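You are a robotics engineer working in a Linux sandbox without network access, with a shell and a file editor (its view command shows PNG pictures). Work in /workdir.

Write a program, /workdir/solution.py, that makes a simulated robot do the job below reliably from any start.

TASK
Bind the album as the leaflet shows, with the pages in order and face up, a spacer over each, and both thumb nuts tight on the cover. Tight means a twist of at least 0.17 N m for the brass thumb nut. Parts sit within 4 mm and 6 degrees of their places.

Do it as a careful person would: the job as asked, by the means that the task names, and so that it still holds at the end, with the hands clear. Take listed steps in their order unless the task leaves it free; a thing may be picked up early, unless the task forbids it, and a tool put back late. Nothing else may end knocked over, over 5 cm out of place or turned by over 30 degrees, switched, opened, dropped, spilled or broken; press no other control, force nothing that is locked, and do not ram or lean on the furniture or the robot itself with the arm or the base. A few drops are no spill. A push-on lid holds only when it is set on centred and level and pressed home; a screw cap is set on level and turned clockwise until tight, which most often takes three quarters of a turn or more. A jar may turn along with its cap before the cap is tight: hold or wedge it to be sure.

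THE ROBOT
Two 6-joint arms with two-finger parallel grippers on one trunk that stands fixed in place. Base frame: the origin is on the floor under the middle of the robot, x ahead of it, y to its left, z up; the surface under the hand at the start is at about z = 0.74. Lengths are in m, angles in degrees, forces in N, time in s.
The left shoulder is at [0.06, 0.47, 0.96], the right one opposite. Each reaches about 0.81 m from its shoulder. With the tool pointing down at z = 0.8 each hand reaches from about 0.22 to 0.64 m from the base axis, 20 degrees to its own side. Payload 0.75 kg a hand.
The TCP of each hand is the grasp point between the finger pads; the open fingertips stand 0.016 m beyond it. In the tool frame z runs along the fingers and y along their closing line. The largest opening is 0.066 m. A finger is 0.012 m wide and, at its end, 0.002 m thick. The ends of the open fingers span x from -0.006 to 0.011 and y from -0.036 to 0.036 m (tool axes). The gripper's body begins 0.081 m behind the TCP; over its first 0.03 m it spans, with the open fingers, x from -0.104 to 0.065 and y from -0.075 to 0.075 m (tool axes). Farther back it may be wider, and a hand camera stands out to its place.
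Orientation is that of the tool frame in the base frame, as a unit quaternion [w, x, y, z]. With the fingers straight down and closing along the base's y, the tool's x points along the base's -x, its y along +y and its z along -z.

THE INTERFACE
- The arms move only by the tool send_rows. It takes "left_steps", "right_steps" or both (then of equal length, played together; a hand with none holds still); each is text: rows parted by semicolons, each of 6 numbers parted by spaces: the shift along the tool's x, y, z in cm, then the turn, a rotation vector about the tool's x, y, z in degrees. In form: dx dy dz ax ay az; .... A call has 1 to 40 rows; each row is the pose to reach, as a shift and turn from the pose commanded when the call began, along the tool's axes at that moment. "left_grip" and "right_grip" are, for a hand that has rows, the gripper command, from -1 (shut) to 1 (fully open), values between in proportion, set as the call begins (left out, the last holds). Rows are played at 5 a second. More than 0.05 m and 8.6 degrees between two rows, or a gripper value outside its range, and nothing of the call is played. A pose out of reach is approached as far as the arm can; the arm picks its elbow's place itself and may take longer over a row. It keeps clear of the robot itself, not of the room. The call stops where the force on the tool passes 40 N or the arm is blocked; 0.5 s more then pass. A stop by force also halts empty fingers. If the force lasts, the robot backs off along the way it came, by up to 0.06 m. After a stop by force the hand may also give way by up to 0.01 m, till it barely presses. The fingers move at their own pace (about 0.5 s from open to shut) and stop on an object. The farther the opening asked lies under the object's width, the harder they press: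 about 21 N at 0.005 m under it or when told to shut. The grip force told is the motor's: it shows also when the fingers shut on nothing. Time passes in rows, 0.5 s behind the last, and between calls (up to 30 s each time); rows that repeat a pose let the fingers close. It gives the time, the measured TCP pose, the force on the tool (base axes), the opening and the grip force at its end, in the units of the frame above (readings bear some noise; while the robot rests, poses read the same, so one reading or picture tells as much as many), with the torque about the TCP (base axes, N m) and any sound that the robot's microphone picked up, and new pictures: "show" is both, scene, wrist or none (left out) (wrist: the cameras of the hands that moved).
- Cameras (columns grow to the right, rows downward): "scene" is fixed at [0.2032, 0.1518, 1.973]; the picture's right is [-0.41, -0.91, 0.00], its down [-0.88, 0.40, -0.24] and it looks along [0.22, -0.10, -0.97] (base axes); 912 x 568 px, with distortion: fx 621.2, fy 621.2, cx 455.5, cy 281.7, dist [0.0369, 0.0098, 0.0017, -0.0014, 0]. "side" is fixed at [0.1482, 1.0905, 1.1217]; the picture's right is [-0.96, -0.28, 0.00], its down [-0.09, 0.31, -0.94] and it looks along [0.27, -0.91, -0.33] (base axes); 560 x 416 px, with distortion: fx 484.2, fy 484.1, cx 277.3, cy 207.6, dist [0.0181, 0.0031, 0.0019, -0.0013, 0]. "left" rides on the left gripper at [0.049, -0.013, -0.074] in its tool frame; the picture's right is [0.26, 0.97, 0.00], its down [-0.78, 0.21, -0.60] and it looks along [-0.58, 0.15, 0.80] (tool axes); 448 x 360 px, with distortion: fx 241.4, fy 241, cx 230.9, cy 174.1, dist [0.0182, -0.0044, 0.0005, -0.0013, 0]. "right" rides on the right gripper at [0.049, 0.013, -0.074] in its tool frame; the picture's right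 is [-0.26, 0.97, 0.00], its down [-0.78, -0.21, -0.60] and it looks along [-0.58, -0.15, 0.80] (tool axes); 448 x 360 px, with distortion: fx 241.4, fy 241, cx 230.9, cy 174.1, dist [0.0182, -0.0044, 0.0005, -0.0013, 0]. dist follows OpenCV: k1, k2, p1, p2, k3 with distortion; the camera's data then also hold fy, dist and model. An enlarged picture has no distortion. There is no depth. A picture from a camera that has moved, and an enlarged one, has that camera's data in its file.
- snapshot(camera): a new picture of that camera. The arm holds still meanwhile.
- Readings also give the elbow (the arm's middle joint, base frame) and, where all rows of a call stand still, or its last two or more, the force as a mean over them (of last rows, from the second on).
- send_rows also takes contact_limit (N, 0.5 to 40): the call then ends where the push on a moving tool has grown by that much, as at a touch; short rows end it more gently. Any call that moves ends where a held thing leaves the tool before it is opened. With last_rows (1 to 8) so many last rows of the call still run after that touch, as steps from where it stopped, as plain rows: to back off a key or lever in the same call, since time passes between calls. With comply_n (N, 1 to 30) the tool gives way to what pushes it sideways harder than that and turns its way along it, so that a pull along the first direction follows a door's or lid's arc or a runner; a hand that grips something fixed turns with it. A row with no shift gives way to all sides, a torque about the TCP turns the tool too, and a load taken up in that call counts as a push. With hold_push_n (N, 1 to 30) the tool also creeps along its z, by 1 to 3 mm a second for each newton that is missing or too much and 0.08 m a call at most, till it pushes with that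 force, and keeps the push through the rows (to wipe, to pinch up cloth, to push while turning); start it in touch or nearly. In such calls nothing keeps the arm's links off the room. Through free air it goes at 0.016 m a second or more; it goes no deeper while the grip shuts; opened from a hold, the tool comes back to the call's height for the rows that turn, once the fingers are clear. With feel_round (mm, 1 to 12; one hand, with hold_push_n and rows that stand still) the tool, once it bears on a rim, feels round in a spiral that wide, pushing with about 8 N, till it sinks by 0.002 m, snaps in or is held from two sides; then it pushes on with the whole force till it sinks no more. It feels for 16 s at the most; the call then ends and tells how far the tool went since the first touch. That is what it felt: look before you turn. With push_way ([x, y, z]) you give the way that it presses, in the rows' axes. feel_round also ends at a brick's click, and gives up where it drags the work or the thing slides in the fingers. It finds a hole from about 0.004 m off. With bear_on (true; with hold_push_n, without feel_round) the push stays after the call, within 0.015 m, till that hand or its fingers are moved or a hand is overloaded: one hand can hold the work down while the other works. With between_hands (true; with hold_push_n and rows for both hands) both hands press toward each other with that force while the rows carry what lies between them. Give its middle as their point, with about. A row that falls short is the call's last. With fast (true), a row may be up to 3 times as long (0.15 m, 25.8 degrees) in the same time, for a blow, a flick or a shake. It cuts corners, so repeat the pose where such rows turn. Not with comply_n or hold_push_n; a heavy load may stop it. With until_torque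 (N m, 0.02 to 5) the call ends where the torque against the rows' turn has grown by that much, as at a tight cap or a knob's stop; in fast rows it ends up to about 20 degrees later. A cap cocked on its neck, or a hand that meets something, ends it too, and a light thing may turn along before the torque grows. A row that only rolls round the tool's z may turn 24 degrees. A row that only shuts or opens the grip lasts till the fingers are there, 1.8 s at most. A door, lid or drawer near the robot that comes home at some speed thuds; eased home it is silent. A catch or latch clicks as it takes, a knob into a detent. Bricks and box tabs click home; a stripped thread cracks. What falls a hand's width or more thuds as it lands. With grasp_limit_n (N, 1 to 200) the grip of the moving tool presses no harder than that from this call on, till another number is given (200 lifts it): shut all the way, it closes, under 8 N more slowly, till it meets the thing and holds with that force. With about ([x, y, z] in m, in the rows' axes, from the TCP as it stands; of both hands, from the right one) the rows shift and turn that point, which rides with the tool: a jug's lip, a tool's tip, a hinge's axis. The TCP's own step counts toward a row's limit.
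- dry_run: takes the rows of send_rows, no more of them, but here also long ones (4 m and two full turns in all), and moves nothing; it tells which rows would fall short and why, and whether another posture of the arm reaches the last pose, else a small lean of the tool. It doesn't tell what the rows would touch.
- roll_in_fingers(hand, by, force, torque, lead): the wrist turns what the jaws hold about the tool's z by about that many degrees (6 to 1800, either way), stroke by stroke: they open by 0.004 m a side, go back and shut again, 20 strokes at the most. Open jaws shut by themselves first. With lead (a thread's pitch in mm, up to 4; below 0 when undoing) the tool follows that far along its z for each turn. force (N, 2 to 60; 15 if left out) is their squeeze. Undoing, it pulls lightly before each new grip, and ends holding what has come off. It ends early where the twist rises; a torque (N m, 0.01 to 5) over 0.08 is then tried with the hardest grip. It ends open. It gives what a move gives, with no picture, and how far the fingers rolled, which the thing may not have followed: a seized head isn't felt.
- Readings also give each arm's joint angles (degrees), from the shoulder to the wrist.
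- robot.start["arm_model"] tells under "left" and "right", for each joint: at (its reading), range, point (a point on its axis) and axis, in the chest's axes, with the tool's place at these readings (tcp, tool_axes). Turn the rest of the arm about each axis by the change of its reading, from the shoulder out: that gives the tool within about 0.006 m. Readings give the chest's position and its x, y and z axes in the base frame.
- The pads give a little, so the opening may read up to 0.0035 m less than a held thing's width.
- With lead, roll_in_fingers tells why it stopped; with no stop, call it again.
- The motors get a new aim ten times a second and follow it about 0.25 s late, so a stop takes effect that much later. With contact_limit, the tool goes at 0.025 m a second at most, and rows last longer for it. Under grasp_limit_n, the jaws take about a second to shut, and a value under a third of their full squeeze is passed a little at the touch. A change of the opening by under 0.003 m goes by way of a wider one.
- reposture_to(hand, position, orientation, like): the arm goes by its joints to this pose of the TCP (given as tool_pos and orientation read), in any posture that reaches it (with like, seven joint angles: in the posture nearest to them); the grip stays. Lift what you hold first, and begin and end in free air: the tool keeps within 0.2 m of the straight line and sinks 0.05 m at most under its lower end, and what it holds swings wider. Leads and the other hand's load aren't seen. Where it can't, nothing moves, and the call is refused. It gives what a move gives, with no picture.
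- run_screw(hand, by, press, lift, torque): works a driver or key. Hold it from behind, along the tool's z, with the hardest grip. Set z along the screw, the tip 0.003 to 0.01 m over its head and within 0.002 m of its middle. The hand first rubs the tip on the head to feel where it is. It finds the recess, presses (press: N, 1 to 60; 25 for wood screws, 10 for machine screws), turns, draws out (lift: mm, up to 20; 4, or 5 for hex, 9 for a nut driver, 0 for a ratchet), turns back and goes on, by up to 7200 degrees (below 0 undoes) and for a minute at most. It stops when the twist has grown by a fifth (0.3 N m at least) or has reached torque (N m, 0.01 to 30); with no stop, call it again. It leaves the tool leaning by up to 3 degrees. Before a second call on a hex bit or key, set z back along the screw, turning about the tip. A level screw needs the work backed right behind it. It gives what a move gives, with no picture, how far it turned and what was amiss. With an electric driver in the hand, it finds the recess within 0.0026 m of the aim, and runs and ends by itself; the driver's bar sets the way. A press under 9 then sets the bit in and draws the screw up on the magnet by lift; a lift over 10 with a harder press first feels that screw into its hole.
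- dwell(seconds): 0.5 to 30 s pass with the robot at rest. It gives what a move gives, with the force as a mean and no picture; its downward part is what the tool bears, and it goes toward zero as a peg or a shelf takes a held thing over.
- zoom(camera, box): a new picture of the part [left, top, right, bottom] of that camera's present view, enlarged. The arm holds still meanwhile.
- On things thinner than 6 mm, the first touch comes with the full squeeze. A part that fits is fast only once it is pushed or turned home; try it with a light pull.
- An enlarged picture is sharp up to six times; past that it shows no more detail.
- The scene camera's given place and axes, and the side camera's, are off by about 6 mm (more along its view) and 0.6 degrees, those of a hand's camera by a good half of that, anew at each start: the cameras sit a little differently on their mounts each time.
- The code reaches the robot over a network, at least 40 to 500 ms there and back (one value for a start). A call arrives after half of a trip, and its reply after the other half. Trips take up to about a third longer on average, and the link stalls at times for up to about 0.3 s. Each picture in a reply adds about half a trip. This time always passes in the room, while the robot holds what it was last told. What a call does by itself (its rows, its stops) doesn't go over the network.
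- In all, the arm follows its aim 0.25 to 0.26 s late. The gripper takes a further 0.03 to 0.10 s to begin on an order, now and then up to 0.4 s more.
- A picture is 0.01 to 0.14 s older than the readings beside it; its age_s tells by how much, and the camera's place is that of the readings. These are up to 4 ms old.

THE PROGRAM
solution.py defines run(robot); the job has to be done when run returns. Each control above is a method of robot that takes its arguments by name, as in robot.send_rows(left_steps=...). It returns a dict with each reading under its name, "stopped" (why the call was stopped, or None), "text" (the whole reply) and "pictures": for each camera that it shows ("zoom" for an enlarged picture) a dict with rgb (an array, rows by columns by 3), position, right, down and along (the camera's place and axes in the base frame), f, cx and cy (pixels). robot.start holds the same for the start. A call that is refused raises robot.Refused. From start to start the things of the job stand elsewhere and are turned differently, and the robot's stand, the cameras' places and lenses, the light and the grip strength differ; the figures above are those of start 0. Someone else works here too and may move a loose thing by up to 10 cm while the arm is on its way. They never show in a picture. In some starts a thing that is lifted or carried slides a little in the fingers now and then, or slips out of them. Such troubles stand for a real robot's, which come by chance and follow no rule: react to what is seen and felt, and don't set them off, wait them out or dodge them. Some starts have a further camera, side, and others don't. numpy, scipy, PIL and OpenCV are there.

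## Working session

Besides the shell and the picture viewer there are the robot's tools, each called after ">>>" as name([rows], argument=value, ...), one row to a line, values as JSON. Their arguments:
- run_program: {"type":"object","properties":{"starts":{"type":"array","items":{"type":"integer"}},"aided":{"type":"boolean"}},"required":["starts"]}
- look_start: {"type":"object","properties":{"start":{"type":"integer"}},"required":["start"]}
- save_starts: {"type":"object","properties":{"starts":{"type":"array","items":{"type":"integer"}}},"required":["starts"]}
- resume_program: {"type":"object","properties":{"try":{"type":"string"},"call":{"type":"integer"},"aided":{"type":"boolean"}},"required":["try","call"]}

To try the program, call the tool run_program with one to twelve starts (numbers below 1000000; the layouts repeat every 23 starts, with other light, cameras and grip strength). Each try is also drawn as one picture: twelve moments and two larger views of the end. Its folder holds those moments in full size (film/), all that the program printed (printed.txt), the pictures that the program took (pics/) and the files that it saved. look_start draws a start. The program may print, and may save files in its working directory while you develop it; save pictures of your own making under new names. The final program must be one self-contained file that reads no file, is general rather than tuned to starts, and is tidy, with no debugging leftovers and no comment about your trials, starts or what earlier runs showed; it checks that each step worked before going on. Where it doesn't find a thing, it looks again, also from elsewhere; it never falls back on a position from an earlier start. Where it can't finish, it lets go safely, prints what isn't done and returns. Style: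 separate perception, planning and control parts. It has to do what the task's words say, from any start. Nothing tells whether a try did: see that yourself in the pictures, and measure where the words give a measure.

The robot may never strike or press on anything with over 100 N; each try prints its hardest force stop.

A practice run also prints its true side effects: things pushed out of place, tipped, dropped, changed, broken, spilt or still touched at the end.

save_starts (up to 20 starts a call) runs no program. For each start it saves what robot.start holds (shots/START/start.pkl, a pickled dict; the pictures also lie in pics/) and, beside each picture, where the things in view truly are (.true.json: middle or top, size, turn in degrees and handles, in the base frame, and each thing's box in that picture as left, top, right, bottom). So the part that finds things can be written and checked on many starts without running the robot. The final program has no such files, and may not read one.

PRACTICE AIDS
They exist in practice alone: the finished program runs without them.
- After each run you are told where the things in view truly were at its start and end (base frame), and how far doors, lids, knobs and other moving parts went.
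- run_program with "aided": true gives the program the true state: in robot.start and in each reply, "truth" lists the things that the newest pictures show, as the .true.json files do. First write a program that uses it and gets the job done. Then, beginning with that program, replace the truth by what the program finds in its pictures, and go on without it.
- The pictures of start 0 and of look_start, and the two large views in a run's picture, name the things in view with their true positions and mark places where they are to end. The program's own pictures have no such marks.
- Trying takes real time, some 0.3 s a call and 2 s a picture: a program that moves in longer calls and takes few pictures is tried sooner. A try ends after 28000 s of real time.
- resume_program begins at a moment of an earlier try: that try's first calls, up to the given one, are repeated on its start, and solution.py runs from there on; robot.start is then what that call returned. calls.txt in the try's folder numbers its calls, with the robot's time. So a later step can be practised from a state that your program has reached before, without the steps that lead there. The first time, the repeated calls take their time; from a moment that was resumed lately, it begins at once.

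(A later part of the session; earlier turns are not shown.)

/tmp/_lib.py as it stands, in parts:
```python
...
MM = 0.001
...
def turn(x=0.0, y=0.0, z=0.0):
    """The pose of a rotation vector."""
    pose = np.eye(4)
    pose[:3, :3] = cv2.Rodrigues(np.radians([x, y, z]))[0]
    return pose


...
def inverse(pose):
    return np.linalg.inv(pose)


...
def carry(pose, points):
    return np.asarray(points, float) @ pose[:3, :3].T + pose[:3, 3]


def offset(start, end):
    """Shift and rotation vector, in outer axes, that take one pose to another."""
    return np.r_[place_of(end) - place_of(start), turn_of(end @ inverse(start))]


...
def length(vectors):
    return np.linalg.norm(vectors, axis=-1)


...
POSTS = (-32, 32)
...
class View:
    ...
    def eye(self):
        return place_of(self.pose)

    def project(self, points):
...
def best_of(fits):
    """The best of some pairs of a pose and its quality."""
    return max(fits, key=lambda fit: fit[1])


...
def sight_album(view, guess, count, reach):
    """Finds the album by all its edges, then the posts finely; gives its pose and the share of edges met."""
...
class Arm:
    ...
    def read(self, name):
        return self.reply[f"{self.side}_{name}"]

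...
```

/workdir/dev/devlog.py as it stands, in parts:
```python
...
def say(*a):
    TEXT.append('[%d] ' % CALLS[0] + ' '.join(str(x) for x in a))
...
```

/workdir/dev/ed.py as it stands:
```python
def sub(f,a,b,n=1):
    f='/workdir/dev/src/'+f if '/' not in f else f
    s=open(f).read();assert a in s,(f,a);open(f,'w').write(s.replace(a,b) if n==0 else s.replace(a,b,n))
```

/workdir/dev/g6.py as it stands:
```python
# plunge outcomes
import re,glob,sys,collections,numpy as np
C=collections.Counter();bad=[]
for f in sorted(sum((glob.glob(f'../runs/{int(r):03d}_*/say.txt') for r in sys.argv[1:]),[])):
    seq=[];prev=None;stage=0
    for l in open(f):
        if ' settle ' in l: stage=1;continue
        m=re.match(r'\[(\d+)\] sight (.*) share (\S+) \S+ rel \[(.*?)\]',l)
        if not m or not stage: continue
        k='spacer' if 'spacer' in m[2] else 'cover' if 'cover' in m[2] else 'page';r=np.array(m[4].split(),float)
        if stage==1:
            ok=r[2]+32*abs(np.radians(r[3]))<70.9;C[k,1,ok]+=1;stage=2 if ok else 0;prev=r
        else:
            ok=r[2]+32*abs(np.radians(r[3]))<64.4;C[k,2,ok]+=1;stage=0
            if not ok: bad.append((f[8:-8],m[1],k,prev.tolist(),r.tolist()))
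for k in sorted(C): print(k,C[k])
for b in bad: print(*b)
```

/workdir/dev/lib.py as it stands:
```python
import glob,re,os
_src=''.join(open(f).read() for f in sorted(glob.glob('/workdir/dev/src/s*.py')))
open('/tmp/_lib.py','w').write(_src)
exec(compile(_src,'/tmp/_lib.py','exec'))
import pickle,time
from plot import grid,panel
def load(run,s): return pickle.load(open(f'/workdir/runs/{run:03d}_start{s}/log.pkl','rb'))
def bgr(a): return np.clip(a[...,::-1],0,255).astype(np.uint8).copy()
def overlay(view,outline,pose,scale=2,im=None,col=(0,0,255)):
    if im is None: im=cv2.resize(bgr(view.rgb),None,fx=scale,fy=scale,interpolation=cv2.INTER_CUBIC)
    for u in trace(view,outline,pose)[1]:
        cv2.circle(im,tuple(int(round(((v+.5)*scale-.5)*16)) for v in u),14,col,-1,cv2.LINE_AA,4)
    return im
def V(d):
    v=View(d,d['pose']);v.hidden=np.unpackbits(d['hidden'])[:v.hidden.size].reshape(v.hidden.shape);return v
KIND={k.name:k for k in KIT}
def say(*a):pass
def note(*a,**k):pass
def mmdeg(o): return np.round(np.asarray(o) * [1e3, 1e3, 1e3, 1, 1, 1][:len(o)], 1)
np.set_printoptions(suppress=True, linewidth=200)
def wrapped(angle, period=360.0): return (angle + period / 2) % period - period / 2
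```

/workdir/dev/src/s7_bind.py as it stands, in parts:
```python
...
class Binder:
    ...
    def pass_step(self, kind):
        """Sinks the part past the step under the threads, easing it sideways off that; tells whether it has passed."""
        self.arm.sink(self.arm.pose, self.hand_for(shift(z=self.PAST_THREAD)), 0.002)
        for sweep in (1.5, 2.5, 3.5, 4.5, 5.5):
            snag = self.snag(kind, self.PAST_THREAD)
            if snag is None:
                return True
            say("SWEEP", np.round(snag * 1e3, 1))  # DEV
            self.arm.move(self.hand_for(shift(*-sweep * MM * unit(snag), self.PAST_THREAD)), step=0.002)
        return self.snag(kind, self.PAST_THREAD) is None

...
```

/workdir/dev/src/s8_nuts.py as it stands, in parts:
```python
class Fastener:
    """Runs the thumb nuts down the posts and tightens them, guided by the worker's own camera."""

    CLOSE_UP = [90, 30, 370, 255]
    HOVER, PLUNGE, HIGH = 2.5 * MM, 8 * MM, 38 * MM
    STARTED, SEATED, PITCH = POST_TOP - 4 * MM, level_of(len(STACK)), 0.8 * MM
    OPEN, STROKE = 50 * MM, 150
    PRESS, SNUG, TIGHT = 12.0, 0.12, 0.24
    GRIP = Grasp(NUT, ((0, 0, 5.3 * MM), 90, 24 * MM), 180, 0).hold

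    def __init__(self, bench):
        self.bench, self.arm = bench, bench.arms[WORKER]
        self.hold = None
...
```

>>> run_program(starts=[111,112,113,114,115,116,117,118,119,120,121,122], aided=true)

```text
start 111: the program ran to its end; ended at 1454 s after 621 calls; force stops 0; side effects: none; picture: runs/047_start111/film.png
truly, at the start (base frame, m): album back middle [0.512, 0.068, 0.777], turned 79.0 degrees; orange album page middle [0.296, 0.256, 0.745], turned -86.0 degrees; album spacer middle [0.503, -0.076, 0.744], turned -96.0 degrees; green album page middle [0.309, -0.167, 0.745], turned -89.0 degrees; album spacer middle [0.461, -0.14, 0.744], turned -102.0 degrees; purple album page middle [0.559, 0.51, 0.745], turned -102.0 degrees; album spacer middle [0.591, -0.385, 0.744], turned 110.0 degrees; yellow album page middle [0.306, 0.554, 0.745], turned 74.0 degrees; album spacer middle [0.486, -0.26, 0.744], turned -93.0 degrees; pink album page middle [0.508, 0.284, 0.745], turned -94.0 degrees; album spacer middle [0.472, -0.322, 0.744], turned -90.0 degrees; album cover middle [0.325, -0.357, 0.747], turned -76.0 degrees; brass thumb nut middle [0.385, 0.025, 0.746], turned -127.0 degrees; brass thumb nut middle [0.414, -0.045, 0.746], turned 177.0 degrees; album leaflet middle [0.744, -0.016, 0.873], turned -95.0 degrees
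truly, at the end (base frame, m): album back middle [0.478, -0.28, 0.777], turned -71.0 degrees; orange album page middle [0.481, -0.286, 0.75], turned -71.0 degrees; album spacer middle [0.458, -0.222, 0.762], turned 109.0 degrees; green album page middle [0.479, -0.286, 0.761], turned -72.0 degrees; album spacer middle [0.458, -0.221, 0.751], turned 110.0 degrees; purple album page middle [0.481, -0.286, 0.772], turned -71.0 degrees; album spacer middle [0.458, -0.221, 0.784], turned -71.0 degrees; yellow album page middle [0.48, -0.286, 0.783], turned -71.0 degrees; album spacer middle [0.457, -0.221, 0.795], turned -71.0 degrees; pink album page middle [0.48, -0.286, 0.794], turned -71.0 degrees; album spacer middle [0.458, -0.221, 0.773], turned 109.0 degrees; album cover middle [0.478, -0.28, 0.807], turned -71.0 degrees; brass thumb nut middle [0.488, -0.211, 0.811], turned -159.0 degrees; brass thumb nut middle [0.428, -0.232, 0.811], turned 145.0 degrees
The album is bound.

start 112: the program ran to its end; ended at 1648 s after 723 calls; force stops 0; side effects: none; picture: runs/047_start112/film.png
truly, at the start (base frame, m): album back middle [0.537, 0.092, 0.777], turned 179.0 degrees; orange album page middle [0.306, 0.253, 0.745], turned -85.0 degrees; album spacer middle [0.647, -0.168, 0.744], turned -72.0 degrees; green album page middle [0.301, -0.088, 0.745], turned -96.0 degrees; album spacer middle [0.523, -0.093, 0.744], turned -63.0 degrees; purple album page middle [0.524, 0.51, 0.745], turned -55.0 degrees; album spacer middle [0.443, -0.222, 0.744], turned 88.0 degrees; yellow album page middle [0.322, 0.448, 0.745], turned -94.0 degrees; album spacer middle [0.561, -0.443, 0.744], turned 22.0 degrees; pink album page middle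 [0.473, 0.273, 0.745], turned -86.0 degrees; album spacer middle [0.427, -0.316, 0.744], turned -18.0 degrees; album cover middle [0.292, -0.336, 0.747], turned -91.0 degrees; brass thumb nut middle [0.575, 0.234, 0.746], turned -16.0 degrees; brass thumb nut middle [0.435, -0.045, 0.746], turned -173.0 degrees; album leaflet middle [0.785, 0.126, 0.873], turned -98.0 degrees
truly, at the end (base frame, m): album back middle [0.482, -0.261, 0.777], turned -60.0 degrees; orange album page middle [0.486, -0.266, 0.75], turned -60.0 degrees; album spacer middle [0.451, -0.208, 0.795], turned 120.0 degrees; green album page middle [0.484, -0.267, 0.761], turned -60.0 degrees; album spacer middle [0.452, -0.207, 0.784], turned 120.0 degrees; purple album page middle [0.485, -0.267, 0.772], turned -60.0 degrees; album spacer middle [0.452, -0.208, 0.773], turned 120.0 degrees; yellow album page middle [0.485, -0.267, 0.783], turned -60.0 degrees; album spacer middle [0.451, -0.207, 0.751], turned -60.0 degrees; pink album page middle [0.485, -0.266, 0.794], turned -60.0 degrees; album spacer middle [0.451, -0.208, 0.762], turned -60.0 degrees; album cover middle [0.482, -0.262, 0.807], turned -60.0 degrees; brass thumb nut middle [0.479, -0.192, 0.811], turned -56.0 degrees; brass thumb nut middle [0.423, -0.224, 0.811], turned 148.0 degrees
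The album is bound.

start 113: the program ran to its end; ended at 1532 s after 649 calls; force stops 0; side effects: none; picture: runs/047_start113/film.png
truly, at the start (base frame, m): album back middle [0.428, 0.137, 0.777], turned -92.0 degrees; orange album page middle [0.255, 0.282, 0.745], turned -87.0 degrees; album spacer middle [0.409, -0.001, 0.744], turned 50.0 degrees; green album page middle [0.243, -0.107, 0.745], turned -94.0 degrees; album spacer middle [0.362, -0.157, 0.744], turned -9.0 degrees; purple album page middle [0.486, 0.513, 0.745], turned -90.0 degrees; album spacer middle [0.494, -0.058, 0.744], turned -171.0 degrees; yellow album page middle [0.262, 0.51, 0.745], turned -104.0 degrees; album spacer middle [0.567, -0.208, 0.744], turned 112.0 degrees; pink album page middle [0.417, 0.319, 0.745], turned -92.0 degrees; album spacer middle [0.525, -0.325, 0.744], turned -87.0 degrees; album cover middle [0.328, -0.322, 0.747], turned -102.0 degrees; brass thumb nut middle [0.296, 0.121, 0.746], turned 82.0 degrees; brass thumb nut middle [0.535, 0.032, 0.746], turned -109.0 degrees; album leaflet middle [0.712, 0.215, 0.873], turned -76.0 degrees
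truly, at the end (base frame, m): album back middle [0.374, -0.312, 0.777], turned -83.0 degrees; orange album page middle [0.376, -0.318, 0.75], turned -83.0 degrees; album spacer middle [0.368, -0.25, 0.784], turned -84.0 degrees; green album page middle [0.374, -0.318, 0.761], turned -84.0 degrees; album spacer middle [0.367, -0.25, 0.762], turned 96.0 degrees; purple album page middle [0.374, -0.318, 0.772], turned -84.0 degrees; album spacer middle [0.367, -0.25, 0.795], turned 96.0 degrees; yellow album page middle [0.375, -0.319, 0.783], turned -84.0 degrees; album spacer middle [0.367, -0.25, 0.773], turned -84.0 degrees; pink album page middle [0.374, -0.318, 0.794], turned -84.0 degrees; album spacer middle [0.368, -0.25, 0.751], turned 97.0 degrees; album cover middle [0.374, -0.312, 0.807], turned -84.0 degrees; brass thumb nut middle [0.335, -0.254, 0.811], turned 18.0 degrees; brass thumb nut middle [0.399, -0.247, 0.811], turned -166.0 degrees
The album is bound.

start 114: the program ran to its end; ended at 1570 s after 658 calls; force stops 0; side effects: none; picture: runs/047_start114/film.png
truly, at the start (base frame, m): album back middle [0.432, 0.03, 0.777], turned -90.0 degrees; orange album page middle [0.301, 0.216, 0.745], turned -86.0 degrees; album spacer middle [0.565, -0.034, 0.744], turned 3.0 degrees; green album page middle [0.318, -0.142, 0.745], turned -171.0 degrees; album spacer middle [0.565, -0.188, 0.744], turned -111.0 degrees; purple album page middle [0.517, 0.525, 0.745], turned -97.0 degrees; album spacer middle [0.399, -0.249, 0.744], turned -80.0 degrees; yellow album page middle [0.318, 0.494, 0.745], turned 91.0 degrees; album spacer middle [0.562, -0.27, 0.744], turned -95.0 degrees; pink album page middle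 [0.503, 0.274, 0.745], turned -39.0 degrees; album spacer middle [0.522, -0.386, 0.744], turned -11.0 degrees; album cover middle [0.306, -0.372, 0.747], turned -87.0 degrees; brass thumb nut middle [0.33, 0.013, 0.746], turned 42.0 degrees; brass thumb nut middle [0.442, -0.116, 0.746], turned -20.0 degrees
truly, at the end (base frame, m): album back middle [0.396, -0.294, 0.777], turned -73.0 degrees; orange album page middle [0.4, -0.299, 0.75], turned -73.0 degrees; album spacer middle [0.379, -0.234, 0.795], turned -73.0 degrees; green album page middle [0.397, -0.3, 0.761], turned -74.0 degrees; album spacer middle [0.379, -0.234, 0.784], turned 107.0 degrees; purple album page middle [0.397, -0.3, 0.772], turned -74.0 degrees; album spacer middle [0.379, -0.234, 0.773], turned 106.0 degrees; yellow album page middle [0.398, -0.3, 0.783], turned -73.0 degrees; album spacer middle [0.379, -0.234, 0.762], turned 107.0 degrees; pink album page middle [0.398, -0.299, 0.794], turned -73.0 degrees; album spacer middle [0.379, -0.234, 0.751], turned 107.0 degrees; album cover middle [0.397, -0.293, 0.807], turned -73.0 degrees; brass thumb nut middle [0.409, -0.225, 0.811], turned 12.0 degrees; brass thumb nut middle [0.348, -0.243, 0.811], turned -76.0 degrees
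While fastening a nut: the nut is not on its post
The album is bound.

start 115: the program ran to its end; ended at 1606 s after 645 calls; force stops 0; side effects: none; picture: runs/047_start115/film.png
truly, at the start (base frame, m): album back middle [0.606, 0.064, 0.777], turned -14.0 degrees; orange album page middle [0.383, 0.334, 0.745], turned -85.0 degrees; album spacer middle [0.483, -0.057, 0.744], turned -172.0 degrees; green album page middle [0.362, -0.054, 0.745], turned 100.0 degrees; album spacer middle [0.647, -0.265, 0.744], turned 130.0 degrees; purple album page middle [0.585, 0.5, 0.745], turned 74.0 degrees; album spacer middle [0.614, -0.432, 0.744], turned 30.0 degrees; yellow album page middle [0.368, 0.534, 0.745], turned -68.0 degrees; album spacer middle [0.512, -0.234, 0.744], turned 72.0 degrees; pink album page middle [0.609, 0.26, 0.745], turned -48.0 degrees; album spacer middle [0.475, -0.413, 0.744], turned -43.0 degrees; album cover middle [0.35, -0.297, 0.747], turned -90.0 degrees; brass thumb nut middle [0.446, 0.068, 0.746], turned -165.0 degrees; brass thumb nut middle [0.535, -0.152, 0.746], turned -19.0 degrees
truly, at the end (base frame, m): album back middle [0.347, -0.278, 0.777], turned -93.0 degrees; orange album page middle [0.348, -0.285, 0.75], turned -92.0 degrees; album spacer middle [0.35, -0.217, 0.784], turned 87.0 degrees; green album page middle [0.345, -0.285, 0.761], turned -93.0 degrees; album spacer middle [0.35, -0.217, 0.795], turned -93.0 degrees; purple album page middle [0.347, -0.285, 0.772], turned -93.0 degrees; album spacer middle [0.35, -0.217, 0.773], turned -93.0 degrees; yellow album page middle [0.346, -0.285, 0.783], turned -93.0 degrees; album spacer middle [0.35, -0.216, 0.762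], turned -93.0 degrees; pink album page middle [0.346, -0.285, 0.794], turned -93.0 degrees; album spacer middle [0.35, -0.216, 0.751], turned 87.0 degrees; album cover middle [0.346, -0.278, 0.807], turned -93.0 degrees; brass thumb nut middle [0.382, -0.218, 0.811], turned 108.0 degrees; brass thumb nut middle [0.318, -0.215, 0.811], turned -107.0 degrees
While fastening a nut: the right arm was stopped in row 14 (right hand): the held thing left the tool; the commanded pose is now the measured one
The album is bound.

start 116: the program ran to its end; ended at 1579 s after 650 calls; force stops 0; side effects: none; picture: runs/047_start116/film.png
truly, at the start (base frame, m): album back middle [0.481, 0.025, 0.777], turned -110.0 degrees; orange album page middle [0.316, 0.152, 0.745], turned 99.0 degrees; album spacer middle [0.47, -0.1, 0.744], turned -95.0 degrees; green album page middle [0.331, -0.167, 0.745], turned -90.0 degrees; album spacer middle [0.551, -0.184, 0.744], turned -67.0 degrees; purple album page middle [0.54, 0.465, 0.745], turned 2.0 degrees; album spacer middle [0.477, -0.253, 0.744], turned -89.0 degrees; yellow album page middle [0.291, 0.391, 0.745], turned -89.0 degrees; album spacer middle [0.51, -0.367, 0.744], turned -124.0 degrees; pink album page middle [0.463, 0.233, 0.745], turned -98.0 degrees; album spacer middle [0.545, -0.493, 0.744], turned -83.0 degrees; album cover middle [0.3, -0.381, 0.747], turned -87.0 degrees; brass thumb nut middle [0.228, -0.158, 0.746], turned 28.0 degrees; brass thumb nut middle [0.345, -0.023, 0.746], turned -93.0 degrees
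truly, at the end (base frame, m): album back middle [0.466, -0.315, 0.777], turned -61.0 degrees; orange album page middle [0.469, -0.321, 0.75], turned -61.0 degrees; album spacer middle [0.437, -0.261, 0.751], turned 119.0 degrees; green album page middle [0.469, -0.321, 0.761], turned -61.0 degrees; album spacer middle [0.437, -0.26, 0.795], turned 119.0 degrees; purple album page middle [0.469, -0.321, 0.772], turned -61.0 degrees; album spacer middle [0.436, -0.26, 0.762], turned -61.0 degrees; yellow album page middle [0.469, -0.321, 0.783], turned -62.0 degrees; album spacer middle [0.436, -0.261, 0.784], turned -62.0 degrees; pink album page middle [0.469, -0.32, 0.794], turned -61.0 degrees; album spacer middle [0.436, -0.26, 0.773], turned 119.0 degrees; album cover middle [0.466, -0.315, 0.807], turned -62.0 degrees; brass thumb nut middle [0.464, -0.246, 0.811], turned -12.0 degrees; brass thumb nut middle [0.408, -0.276, 0.811], turned -112.0 degrees
While threading the orange page: the orange page does not lie on the stack
The album is bound.

start 117: the program ran to its end; ended at 1380 s after 623 calls; force stops 0; side effects: none; picture: runs/047_start117/film.png
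truly, at the start (base frame, m): album back middle [0.384, 0.013, 0.777], turned -101.0 degrees; orange album page middle [0.286, 0.199, 0.745], turned -89.0 degrees; album spacer middle [0.525, -0.14, 0.744], turned 94.0 degrees; green album page middle [0.318, -0.204, 0.745], turned -76.0 degrees; album spacer middle [0.495, -0.203, 0.744], turned -97.0 degrees; purple album page middle [0.569, 0.49, 0.745], turned 119.0 degrees; album spacer middle [0.485, -0.266, 0.744], turned -80.0 degrees; yellow album page middle [0.315, 0.431, 0.745], turned -91.0 degrees; album spacer middle [0.551, -0.077, 0.744], turned -107.0 degrees; pink album page middle [0.487, 0.223, 0.745], turned -72.0 degrees; album spacer middle [0.48, -0.394, 0.744], turned -163.0 degrees; album cover middle [0.326, -0.425, 0.747], turned 58.0 degrees; brass thumb nut middle [0.509, 0.096, 0.746], turned -37.0 degrees; brass thumb nut middle [0.281, 0.043, 0.746], turned 38.0 degrees
truly, at the end (base frame, m): album back middle [0.331, -0.209, 0.777], turned -85.0 degrees; orange album page middle [0.331, -0.215, 0.75], turned -85.0 degrees; album spacer middle [0.325, -0.147, 0.784], turned -85.0 degrees; green album page middle [0.331, -0.216, 0.761], turned -85.0 degrees; album spacer middle [0.325, -0.146, 0.773], turned 95.0 degrees; purple album page middle [0.331, -0.215, 0.772], turned -85.0 degrees; album spacer middle [0.325, -0.148, 0.762], turned 95.0 degrees; yellow album page middle [0.331, -0.215, 0.783], turned -85.0 degrees; album spacer middle [0.325, -0.147, 0.795], turned 95.0 degrees; pink album page middle [0.331, -0.215, 0.794], turned -85.0 degrees; album spacer middle [0.325, -0.147, 0.751], turned 95.0 degrees; album cover middle [0.33, -0.208, 0.807], turned -85.0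 degrees; brass thumb nut middle [0.357, -0.144, 0.811], turned -102.0 degrees; brass thumb nut middle [0.293, -0.15, 0.811], turned -54.0 degrees
The album is bound.

start 118: the program ran to its end; ended at 1421 s after 598 calls; force stops 0; side effects: none; picture: runs/047_start118/film.png
truly, at the start (base frame, m): album back middle [0.543, 0.022, 0.777], turned 162.0 degrees; orange album page middle [0.314, 0.224, 0.745], turned -72.0 degrees; album spacer middle [0.538, -0.128, 0.744], turned -87.0 degrees; green album page middle [0.318, -0.197, 0.745], turned -86.0 degrees; album spacer middle [0.522, -0.187, 0.744], turned -82.0 degrees; purple album page middle [0.615, 0.448, 0.745], turned -45.0 degrees; album spacer middle [0.289, 0.006, 0.744], turned 92.0 degrees; yellow album page middle [0.339, 0.435, 0.745], turned -4.0 degrees; album spacer middle [0.532, -0.34, 0.744], turned -84.0 degrees; pink album page middle [0.525, 0.208, 0.745], turned -157.0 degrees; album spacer middle [0.477, -0.421, 0.744], turned -140.0 degrees; album cover middle [0.33, -0.463, 0.747], turned 92.0 degrees; brass thumb nut middle [0.234, 0.057, 0.746], turned -7.0 degrees; brass thumb nut middle [0.353, 0.058, 0.746], turned 71.0 degrees; album leaflet middle [0.765, 0.033, 0.873], turned -90.0 degrees
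truly, at the end (base frame, m): album back middle [0.363, -0.238, 0.777], turned -94.0 degrees; orange album page middle [0.364, -0.244, 0.75], turned -94.0 degrees; album spacer middle [0.367, -0.176, 0.795], turned 85.0 degrees; green album page middle [0.363, -0.244, 0.761], turned -94.0 degrees; album spacer middle [0.368, -0.176, 0.773], turned 86.0 degrees; purple album page middle [0.363, -0.244, 0.772], turned -94.0 degrees; album spacer middle [0.368, -0.175, 0.784], turned -94.0 degrees; yellow album page middle [0.363, -0.244, 0.783], turned -94.0 degrees; album spacer middle [0.368, -0.176, 0.751], turned 86.0 degrees; pink album page middle [0.363, -0.244, 0.794], turned -94.0 degrees; album spacer middle [0.368, -0.176, 0.762], turned 86.0 degrees; album cover middle [0.364, -0.237, 0.807], turned -94.0 degrees; brass thumb nut middle [0.336, -0.173, 0.811], turned -103.0 degrees; brass thumb nut middle [0.4, -0.178, 0.811], turned -28.0 degrees
The album is bound.

start 119: the program ran to its end; ended at 1621 s after 637 calls; force stops 0; side effects: none; picture: runs/047_start119/film.png
truly, at the start (base frame, m): album back middle [0.376, 0.08, 0.777], turned -94.0 degrees; orange album page middle [0.36, 0.295, 0.745], turned 62.0 degrees; album spacer middle [0.509, 0.085, 0.744], turned -142.0 degrees; green album page middle [0.376, -0.13, 0.745], turned -82.0 degrees; album spacer middle [0.579, -0.101, 0.744], turned -75.0 degrees; purple album page middle [0.593, 0.459, 0.745], turned -180.0 degrees; album spacer middle [0.555, -0.174, 0.744], turned -77.0 degrees; yellow album page middle [0.368, 0.52, 0.745], turned 76.0 degrees; album spacer middle [0.642, -0.237, 0.744], turned -97.0 degrees; pink album page middle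 [0.568, 0.266, 0.745], turned -79.0 degrees; album spacer middle [0.539, -0.367, 0.744], turned 150.0 degrees; album cover middle [0.382, -0.34, 0.747], turned -167.0 degrees; brass thumb nut middle [0.591, 0.132, 0.746], turned 163.0 degrees; brass thumb nut middle [0.482, -0.011, 0.746], turned -103.0 degrees
truly, at the end (base frame, m): album back middle [0.413, -0.307, 0.777], turned -63.0 degrees; orange album page middle [0.417, -0.312, 0.75], turned -62.0 degrees; album spacer middle [0.385, -0.252, 0.795], turned 117.0 degrees; green album page middle [0.415, -0.312, 0.761], turned -63.0 degrees; album spacer middle [0.384, -0.252, 0.784], turned 117.0 degrees; purple album page middle [0.416, -0.312, 0.772], turned -63.0 degrees; album spacer middle [0.385, -0.252, 0.762], turned 117.0 degrees; yellow album page middle [0.416, -0.313, 0.783], turned -63.0 degrees; album spacer middle [0.384, -0.251, 0.773], turned 117.0 degrees; pink album page middle [0.416, -0.313, 0.794], turned -63.0 degrees; album spacer middle [0.385, -0.251, 0.751], turned -62.0 degrees; album cover middle [0.413, -0.307, 0.807], turned -63.0 degrees; brass thumb nut middle [0.413, -0.237, 0.811], turned 119.0 degrees; brass thumb nut middle [0.356, -0.266, 0.811], turned -111.0 degrees
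The album is bound.

start 120: the program ran to its end; ended at 1653 s after 692 calls; force stops 0; side effects: none; picture: runs/047_start120/film.png
truly, at the start (base frame, m): album back middle [0.509, 0.0, 0.777], turned 5.0 degrees; orange album page middle [0.406, 0.173, 0.745], turned -84.0 degrees; album spacer middle [0.607, -0.131, 0.744], turned 27.0 degrees; green album page middle [0.396, -0.242, 0.745], turned -89.0 degrees; album spacer middle [0.502, -0.105, 0.744], turned 87.0 degrees; purple album page middle [0.622, 0.405, 0.745], turned 88.0 degrees; album spacer middle [0.569, -0.323, 0.744], turned -121.0 degrees; yellow album page middle [0.434, 0.399, 0.745], turned -103.0 degrees; album spacer middle [0.709, -0.219, 0.744], turned -19.0 degrees; pink album page middle [0.6, 0.162, 0.745], turned 13.0 degrees; album spacer middle [0.734, -0.398, 0.744], turned 87.0 degrees; album cover middle [0.432, -0.434, 0.747], turned -95.0 degrees; brass thumb nut middle [0.35, -0.016, 0.746], turned 1.0 degrees; brass thumb nut middle [0.369, -0.079, 0.746], turned -23.0 degrees
truly, at the end (base frame, m): album back middle [0.388, -0.253, 0.777], turned -89.0 degrees; orange album page middle [0.389, -0.259, 0.75], turned -89.0 degrees; album spacer middle [0.387, -0.191, 0.773], turned -89.0 degrees; green album page middle [0.388, -0.26, 0.761], turned -89.0 degrees; album spacer middle [0.387, -0.191, 0.762], turned -89.0 degrees; purple album page middle [0.388, -0.26, 0.772], turned -89.0 degrees; album spacer middle [0.387, -0.191, 0.751], turned 92.0 degrees; yellow album page middle [0.389, -0.259, 0.783], turned -89.0 degrees; album spacer middle [0.387, -0.191, 0.795], turned 91.0 degrees; pink album page middle [0.388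, -0.259, 0.794], turned -89.0 degrees; album spacer middle [0.386, -0.191, 0.784], turned -88.0 degrees; album cover middle [0.388, -0.253, 0.807], turned -89.0 degrees; brass thumb nut middle [0.419, -0.19, 0.811], turned -128.0 degrees; brass thumb nut middle [0.355, -0.192, 0.811], turned -51.0 degrees
The album is bound.

start 121: the program ran to its end; ended at 1812 s after 734 calls; force stops 0; side effects: none; picture: runs/047_start121/film.png
truly, at the start (base frame, m): album back middle [0.43, 0.147, 0.777], turned -90.0 degrees; orange album page middle [0.278, 0.227, 0.745], turned -105.0 degrees; album spacer middle [0.501, -0.011, 0.744], turned -20.0 degrees; green album page middle [0.265, -0.042, 0.745], turned 3.0 degrees; album spacer middle [0.406, -0.137, 0.744], turned -90.0 degrees; purple album page middle [0.5, 0.58, 0.745], turned 101.0 degrees; album spacer middle [0.553, -0.194, 0.744], turned -149.0 degrees; yellow album page middle [0.24, 0.553, 0.745], turned 84.0 degrees; album spacer middle [0.425, -0.183, 0.744], turned -91.0 degrees; pink album page middle [0.5, 0.346, 0.745], turned 97.0 degrees; album spacer middle [0.438, -0.362, 0.744], turned 51.0 degrees; album cover middle [0.262, -0.227, 0.747], turned -103.0 degrees; brass thumb nut middle [0.53, 0.119, 0.746], turned -76.0 degrees; brass thumb nut middle [0.263, 0.078, 0.746], turned 33.0 degrees
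truly, at the end (base frame, m): album back middle [0.388, -0.337, 0.777], turned -87.0 degrees; orange album page middle [0.387, -0.343, 0.75], turned -87.0 degrees; album spacer middle [0.384, -0.275, 0.795], turned -87.0 degrees; green album page middle [0.387, -0.343, 0.761], turned -87.0 degrees; album spacer middle [0.384, -0.275, 0.762], turned 93.0 degrees; purple album page middle [0.388, -0.343, 0.772], turned -87.0 degrees; album spacer middle [0.384, -0.275, 0.773], turned 93.0 degrees; yellow album page middle [0.388, -0.343, 0.783], turned -87.0 degrees; album spacer middle [0.384, -0.275, 0.784], turned 93.0 degrees; pink album page middle [0.388, -0.343, 0.794], turned -87.0 degrees; album spacer middle [0.384, -0.275, 0.751], turned 93.0 degrees; album cover middle [0.387, -0.337, 0.807], turned -87.0 degrees; brass thumb nut middle [0.416, -0.273, 0.811], turned 159.0 degrees; brass thumb nut middle [0.353, -0.277, 0.811], turned -50.0 degrees
While fastening a nut: the post is not where it should be
The album is bound.

start 122: the program ran to its end; ended at 1401 s after 589 calls; force stops 0; side effects: none; picture: runs/047_start122/film.png
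truly, at the start (base frame, m): album back middle [0.455, 0.028, 0.777], turned -8.0 degrees; orange album page middle [0.319, 0.225, 0.745], turned -79.0 degrees; album spacer middle [0.473, -0.184, 0.744], turned -94.0 degrees; green album page middle [0.328, -0.226, 0.745], turned -103.0 degrees; album spacer middle [0.482, -0.091, 0.744], turned -118.0 degrees; purple album page middle [0.522, 0.453, 0.745], turned -172.0 degrees; album spacer middle [0.591, -0.254, 0.744], turned -67.0 degrees; yellow album page middle [0.31, 0.434, 0.745], turned -108.0 degrees; album spacer middle [0.522, -0.341, 0.744], turned -97.0 degrees; pink album page middle [0.532, 0.196, 0.745], turned -170.0 degrees; album spacer middle [0.499, -0.447, 0.744], turned 156.0 degrees; album cover middle [0.316, -0.415, 0.747], turned -168.0 degrees; brass thumb nut middle [0.318, -0.039, 0.746], turned -70.0 degrees; brass thumb nut middle [0.28, 0.016, 0.746], turned -35.0 degrees
truly, at the end (base frame, m): album back middle [0.326, -0.238, 0.777], turned -84.0 degrees; orange album page middle [0.328, -0.244, 0.75], turned -84.0 degrees; album spacer middle [0.32, -0.177, 0.773], turned 96.0 degrees; green album page middle [0.327, -0.245, 0.761], turned -84.0 degrees; album spacer middle [0.32, -0.176, 0.784], turned 96.0 degrees; purple album page middle [0.328, -0.244, 0.772], turned -84.0 degrees; album spacer middle [0.32, -0.176, 0.795], turned 96.0 degrees; yellow album page middle [0.327, -0.245, 0.783], turned -84.0 degrees; album spacer middle [0.32, -0.176, 0.751], turned 96.0 degrees; pink album page middle [0.327, -0.245, 0.794], turned -84.0 degrees; album spacer middle [0.32, -0.177, 0.762], turned -84.0 degrees; album cover middle [0.327, -0.238, 0.807], turned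 -84.0 degrees; brass thumb nut middle [0.288, -0.18, 0.811], turned -144.0 degrees; brass thumb nut middle [0.352, -0.173, 0.811], turned -119.0 degrees
While fastening a nut: the post is not where it should be
The album is bound.
```

```bash
cd /workdir; for s in 114 116 121 122; do echo "== $s"; grep -B6 -A2 TROUBLE runs/047_start$s/say.txt | cut -c1-175; done
```

```text
== 114
[584] regrip share 0.87 [ 0.1 -0.  -0.4]
[584]   miss [ 0.7 -0.   1.1  0.1 -0.1  0. ]
[586] gripped 0.0228
[588] stopped right stopped in row 3 (right hand): the torque grew by the amount asked; the commanded pose is now the measured one []
[588] stroke 0.12 True 30 [0.3, 0.9, 14.0] 0.0108 [-0.15, 0.06, 0.03] z 73.1 -0.1 -4.1 -0.7
[590] regrip share 0.47 [-0.8 -0.  -0. ]
[590] TROUBLE fastening a nut the nut is not on its post 
[595] map album 0.73 [-10.1   1.1  -0.9   0.    0.    5.1]
[595] map 0 of 0 []
== 116
[68]   settle [[-0.26, 0.12, -0.38], [-0.21, 0.02, -0.31]]
[70] sight orange page share 0.95 0.98 rel [-0.3 -0.2 67.6 -0.1 -0.  -0.2] surprise [-0.  -0.1 -0.4 -0.1 -0.2 -0. ] album [ 0.1  0.1  0.1 -0. ]
[72] sight orange page share 0.95 0.98 rel [-0.6 -0.5 60.  -0.4  0.  -0.3] surprise [-0.2  0.1  0.1  0.  -0.  -0.1] album [-0.2 -0.1 -0.   0.1]
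[74] sight orange page share 0.95 0.61 rel [-1.5  5.6 11.   1.1 -0.3  0.7] surprise [-1.8  0.6  0.8 -0.1 -0.1  0.3] album [ 1.4 -1.6 -0.8 -0.6]
[78] sight orange page share 0.91 0.61 rel [-1.6  4.6  6.2 -0.   0.   0.1] surprise [-1.6  4.6  1.2 -0.   0.   0.1] album [ 0.1 -0.1  0.1  0.1]
[79] sight orange page share 0.90 0.62 rel [-1.6  4.6  6.2  0.1  0.1  0.3] surprise [-1.6  4.6  1.2  0.1  0.1  0.3] album [-0.1 -0.   0.1 -0.2]
[79] TROUBLE threading the orange page the orange page does not lie on the stack 
[85] find lost orange page quality 1.75 [ 1.1  3.   1.2 -0.3 -0.3  0.1] z 6.7 lean 0.4
[87] map album 0.46 [-136.2  -52.1    0.     0.     0.   -25.6]
== 121
[593] grasp off [-1.2  1.4  1.1  0.2 -0.2  0.4]
[594] closed 0.0228 33.6 off [-1.3  0.9  0.6  0.1  0.1  0.1]
[595] cover share 0.71 [ 1.  -2.1  0.6 -0.  -0.3  0.1]
[597] held nut share 1.00 [-1.4 -0.4 -0.6  0.  -0.  -0. ]
[597] cover share 0.67 [ 0.5  0.2  0.2 -0.1 -0.2 -0. ]
[597] post share 0.00 [0. 0. 0.]
[597] TROUBLE fastening a nut the post is not where it should be 
[600] placed 0.0228 [-3.2 -1.5  0.7 -0.3  0.4  0.8]
[606] map album 0.82 [-1.5  1.9 -0.7  0.   0.  -0. ]
== 122
[450] grasp off [-0.  -2.7 -2.4 -0.2  0.  -0.1]
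[451] closed 0.0213 28.2 off [-0.3 -3.2 -2.3 -0.4  0.1  0. ]
[452] cover share 0.65 [ 1.9  0.4  1.1 -0.   0.1 -0.7]
[454] held nut share 1.00 [-1.7  0.8 -0.1 -0.   0.  -0. ]
[454] cover share 0.63 [-0.2  1.3  0.1 -0.1 -0.1  0.3]
[454] post share 0.00 [0. 0. 0.]
[454] TROUBLE fastening a nut the post is not where it should be 
[457] placed 0.0213 [-0.3 -1.1 -2.2 -0.4  0.1  0.3]
[463] map album 0.82 [ 0.5 -0.9 -1.1  0.   0.   0.3]
```

```bash
cd /workdir/dev; python - <<'EOF'
import glob,re,collections
C=collections.Counter()
for f in sorted(glob.glob('/workdir/runs/047_*/say.txt')):
    n=0
    for l in open(f):
        if 'SWEEP' in l: n+=1
        elif ' sight ' not in l:
            if n: C[n]+=1
            n=0
print('sweeps needed',C)
EOF
python g6.py 047 | grep "^(" ; python f5.py 47 2>&1 | cut -c1-200
```

```text
sweeps needed Counter({1: 8, 5: 6, 2: 5, 3: 3})
('cover', 1, np.True_) 12
('cover', 2, np.False_) 4
('cover', 2, np.True_) 8
('page', 1, np.False_) 1
('page', 1, np.True_) 62
('page', 2, np.False_) 10
('page', 2, np.True_) 52
('spacer', 1, np.False_) 1
('spacer', 1, np.True_) 60
('spacer', 2, np.False_) 8
('spacer', 2, np.True_) 52
047_start111 F176:183 s17:16 F174:180 s34:7 s11:2 s6:7 s12:0 s2:?
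047_start112 F207:191 s48:20 F200:175 s38:9 s8:8 s32:2 s13:4 s34:?
047_start113 F212:199 s18:19 F226:211 s15:11 s12:5 s16:2 s20:6 s17:?
047_start114 F266:237 s8:4 F232:233 s!64:27 F30:359 F25:0 s21:0 s22:22 s21:1 s22:1 s23:?
047_start115 F267:239 s9:6 F238:247 s36:10 s12:5 s21:1 s16:4 s22:?
047_start116 F194:175 s31:14 F167:172 s28:4 s39:11 s31:5 s6:6 s36:?
047_start117 F225:229 s7:4 F222:223 s7:6 s11:6 s9:5 s15:2 s10:?
047_start118 F244:231 s47:23 F222:207 s9:8 s4:3 s14:6 s7:3 s18:?
047_start119 F213:200 s48:11 F212:194 s6:6 s5:6 s2:1 s7:5 s2:?
047_start120 F195:198 s21:4 F280:264 s21:10 s33:14 s22:4 s7:7 s23:?
047_start121 F244:230 s31:6 F259:238 s8:-1 s25:6 s39:3 s32:3 s44:?
047_start122 F264:236 s11:10 F237:225 s21:3 s5:3 s20:3 s11:3 s22:?
```

```bash
cd /workdir/dev; python - <<'EOF'
import glob,re
for f in sorted(glob.glob('/workdir/runs/047_*/say.txt')):
    L=open(f).read().split('\n');i=0
    while i<len(L):
        if 'SWEEP' in L[i]:
            j=i
            while 'SWEEP' in L[j] or (' sight ' in L[j] and 'SWEEP' in L[j+1]): j+=1
            if (j-i+1)//2>=5:
                print(f[14:26])
                for l in L[i-1:j+1]:
                    m=re.match(r'\[(\d+)\] sight (.*) share (\S+) \S+ rel \[(.*?)\] surprise \[(.*?)\] album \[(.*?)\]',l)
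                    if m: print('  ',m[1],m[2][:6],' '.join(m[4].split()),'| alb',' '.join(m[6].split()))
            i=j
        i+=1
EOF
python - <<'EOF'
import sys; sys.path.insert(0,'/workdir/dev')
from lib import *
out=[]
for s,c in ((121,597),(122,454),(122,None)):
    n=0;got=None
    for tag,d in load(47,s):
        if tag=='call': n+=1
        if tag=='cover' and d['view']['f']>300 and (n==c or c is None and n>470 and got is None): got=d
    v=V(got['view']);im=bgr(v.rgb);im[v.hidden>0]=(im[v.hidden>0]*.6+[0,0,70]).astype(np.uint8)
    for y in POSTS:
        for z in (0,6,8):
            u=v.project(carry(got['pose'],[0,y*MM,(5+z)*MM]));cv2.circle(im,tuple(map(int,u)),2,(0,255,255),-1)
    out.append(im)
cv2.imwrite('/tmp/a.png',np.hstack(out))
EOF
```

```text
047_start112
   312 yellow -1. 0.9 66.3 0. 1.2 -0.1 | alb 0.1 0.1 -0.1 -0.
   314 yellow -1.2 0.9 66.5 0.1 1.4 -0.1 | alb 0.1 -0.1 -0.2 0.1
   316 yellow -1.1 0.9 66.8 0.8 0.7 -0. | alb -0.1 -0. 0. -0.1
   318 yellow -0.7 0.8 66.6 0.5 1. -0.6 | alb 0. -0.1 0.1 0.1
   320 yellow -0. -0.2 63.8 4. 1.3 -0.3 | alb -0.1 -0.1 0. 0.1
   322 yellow -0.7 0.7 59.4 0.4 0. 0.7 | alb 0.2 1.4 0. -0.5
047_start112
   363 spacer -0.6 0.8 66.8 0.1 0.2 -0.2 | alb 0.3 -0.1 -0.3 0.
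   365 spacer -0.7 0.8 66.8 0.2 0.2 0. | alb 0.2 -0.1 -0.1 -0.
   367 spacer -0.5 0.8 66.8 0.1 0.3 -0. | alb -0.1 0.1 0.1 0.
   369 spacer -0.4 0.8 66.8 0.2 0.1 0.1 | alb -0. -0.1 0.1 0.
   371 spacer -0.5 -0.8 65.7 0.6 0.2 0.1 | alb -0.2 -0.5 -0.1 0.1
   373 spacer -0.8 0.5 59.8 -0. 0.4 0.6 | alb 0.9 -0.6 -0.4 -0.4
047_start120
   372 pink p -0.4 0.8 66.1 0.3 2.5 0.1 | alb 0.1 0.3 0.1 -0.
   374 pink p -0.4 0.8 66.5 0.9 1.8 -0. | alb 0.1 -0. -0.1 0.1
   376 pink p -0.2 0.9 66.5 0.8 1.1 -0.4 | alb 0. -0.1 -0. -0.
   378 pink p -0.2 0.9 66.9 1.3 1.4 -0.6 | alb 0. -0.1 -0.2 0.
   380 pink p -0. 0.8 66.6 1.3 1. -0.5 | alb -0.1 0.3 0.3 -0.1
   382 pink p 0.2 0.8 66.5 1. 1.4 -1. | alb -0.1 0. -0. 0.1
047_start121
   87 orange -1. 0.9 66.2 -0. 1.3 0. | alb 0.2 0. -0.1 -0.
   89 orange -0.9 0.8 66.3 0. 1.8 -0.1 | alb 0.1 0. 0.1 -0.
   91 orange -0.7 0.8 66.2 -0. 1.6 -0.4 | alb -0. -0. -0. -0.
   93 orange -0.7 0.8 66.2 -0. 1.6 -0.5 | alb 0. 0. -0. 0.
   95 orange -0.6 0.8 66.2 0.1 0.9 -0.5 | alb -0.1 -0.1 -0. -0.
   97 orange -0.6 -0.7 62.4 0.6 0.2 -0.8 | alb -2.9 -2.1 0.1 0.5
047_start121
   362 pink p -0.6 1. 66.9 -0.4 1.8 -0.4 | alb 0.2 0.1 -0.1 0.
   364 pink p -0.6 1. 67. -0.8 2.7 -0.5 | alb -0. 0. -0. -0.1
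   366 pink p -0.5 1. 66.8 -0.3 2. -0.4 | alb 0. 0.1 0. 0.
   368 pink p -0.6 1. 66.6 -0.1 1.9 -0.4 | alb 0.1 -0. -0. -0.
   370 pink p -0.4 0.9 66.5 0. 1.8 -0.2 | alb 0.2 -0. 0.2 -0.2
   372 pink p -0.7 -0.6 64. -0.9 0.6 -0.6 | alb -2.3 -1.3 -0.1 0.2
047_start121
   386 pink p -0.5 1. 66.5 -0.2 1.1 0.1 | alb 0.5 0.4 -0.1 -0.1
   388 pink p -0.9 1. 66.7 -0.2 2. -0.1 | alb 0.2 -0. -0. 0.
   390 pink p -0.8 0.9 66.6 -0.1 2.3 -0.1 | alb 0. 0.1 0. -0.1
   392 pink p -0.8 0.9 66.5 -0.1 1.7 -0.3 | alb 0.1 0. 0.1 -0.
   394 pink p -0.6 0.9 66.5 -0.1 1.9 -0.3 | alb -0.1 -0.1 0.1 -0.
   396 pink p -0.6 -0.6 60.4 0. -0.1 -0.6 | alb -4. -3.1 -0.1 0.6
```

View /tmp/a.png

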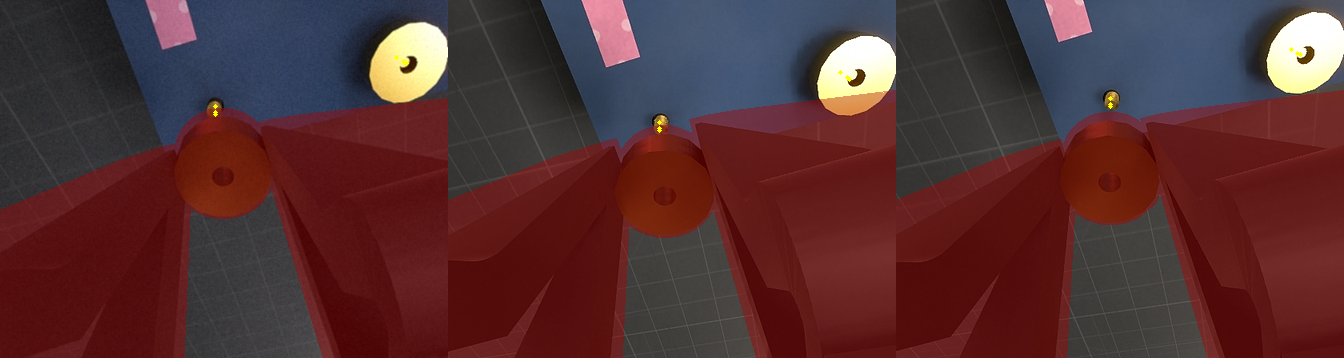

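```bash
cd /workdir/dev; cat > /tmp/e6.py <<'EOF'
import sys; sys.path.insert(0,'/workdir/dev')
from ed import sub
sub('s7_bind.py','for sweep in (1.5, 2.5, 3.5, 4.5, 5.5):','for sweep in (1.5, 3.5, 5, 6.5, 8):')
sub('s8_nuts.py','HOVER, PLUNGE, HIGH = 2.5 * MM, 8 * MM, 38 * MM','HOVER, PLUNGE, HIGH = 2.5 * MM, 8 * MM, 46 * MM')
EOF
python /tmp/e6.py; cat > h1.py <<'EOF'
"""h1.py run: album fits with a short and a longer reach"""
from lib import *
import sys
H=[];t0=time.time()
for f in sorted(glob.glob(f'../runs/{int(sys.argv[1]):03d}_*/log.pkl')):
    n=0
    for tag,d in pickle.load(open(f,'rb')):
        if tag=='call': n+=1
        if tag=='sight':
            v=V(d['view']);v.blocks=d['blocks'];v.levelled=True
            a,sa=sight_album(v,d['before'],d['count'],3*MM);H.append(sa)
            if sa<0.8:
                b,sb=best_of([(a,sa)]+[sight_album(v,d['before']@turn(z=y),d['count'],10*MM) for y in (0,-3,3)])
                if length(offset(a,b)[:2])>0.7*MM: print(f[8:20],n,d['kind'][:6],'%.2f %.2f'%(sa,sb),mmdeg(offset(d['before'],a))[[0,1,5]],mmdeg(offset(d['before'],b))[[0,1,5]],'part rel',mmdeg(offset(np.eye(4),inverse(a)@d['part']))[:3],mmdeg(offset(np.eye(4),inverse(b)@d['part']))[:3])
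print(len(H),np.round(np.percentile(H,[0,1,5,25,50]),2),'%.0f s'%(time.time()-t0))
EOF
timeout 550 python h1.py 47
```

```text
047_start112 97 orange 0.52 0.93 [ 3.2 -0.7 -0.5] [ 6.9  2.4 -0.7] part rel [-1.7  5.5 23.1] [-0.7  0.7 22.1]
047_start115 105 spacer 0.56 0.69 [-3.9 -3.4  0.3] [-5.4 -1.3  0.6] part rel [-2.2 -1.7  9.1] [-0.2 -0.1  6.9]
047_start116 74 orange 0.61 0.94 [ 1.4 -1.6 -0.6] [ 5.4  1.1 -0.8] part rel [-1.5  5.6 11. ] [-1.   0.7 10.6]
047_start116 78 orange 0.61 0.94 [ 0.1 -0.1  0.1] [4.1 2.6 0.1] part rel [-1.6  4.6  6.2] [-1.2 -0.3  5.7]
047_start116 79 orange 0.62 0.95 [-0.1 -0.  -0.2] [ 4.   2.7 -0.2] part rel [-1.6  4.6  6.2] [-1.2 -0.2  5.8]
047_start117 133 spacer 0.69 0.82 [ 3.3 -1.5 -0.3] [ 3.7  3.4 -0.7] part rel [-4.9  1.3 24.8] [-0.1  0.7 25.3]
047_start119 289 spacer 0.44 0.79 [ 0.8 -0.3  0.1] [-1.   3.8 -0.2] part rel [-2.5 -0.4 84. ] [ 2.1  0.4 86.2]
047_start120 109 spacer 0.38 0.70 [ 1.4 -3.2  2.2] [5.6 3.  0.3] part rel [-5.9  4.6 12.5] [ 0.1  0.  12.9]
047_start120 458 cover 0.74 0.75 [ 0.1 -0.6  0.1] [-0.1  0.3  0. ] part rel [-0.1 -0.4 79.3] [-0.  -0.4 78.5]
047_start121 160 spacer 0.77 0.82 [ 0.  -0.1 -0. ] [-0.2  0.6 -0.9] part rel [-1.4  1.5 83.1] [-0.7  1.5 82.4]
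047_start121 209 purple 0.73 0.73 [-0.1  0.2  0.2] [-0.3  0.9 -0.6] part rel [-0.7  0.2 67.7] [-0.1  0.1 67. ]
825 [0.38 0.61 0.69 0.78 0.82] 92 s
```

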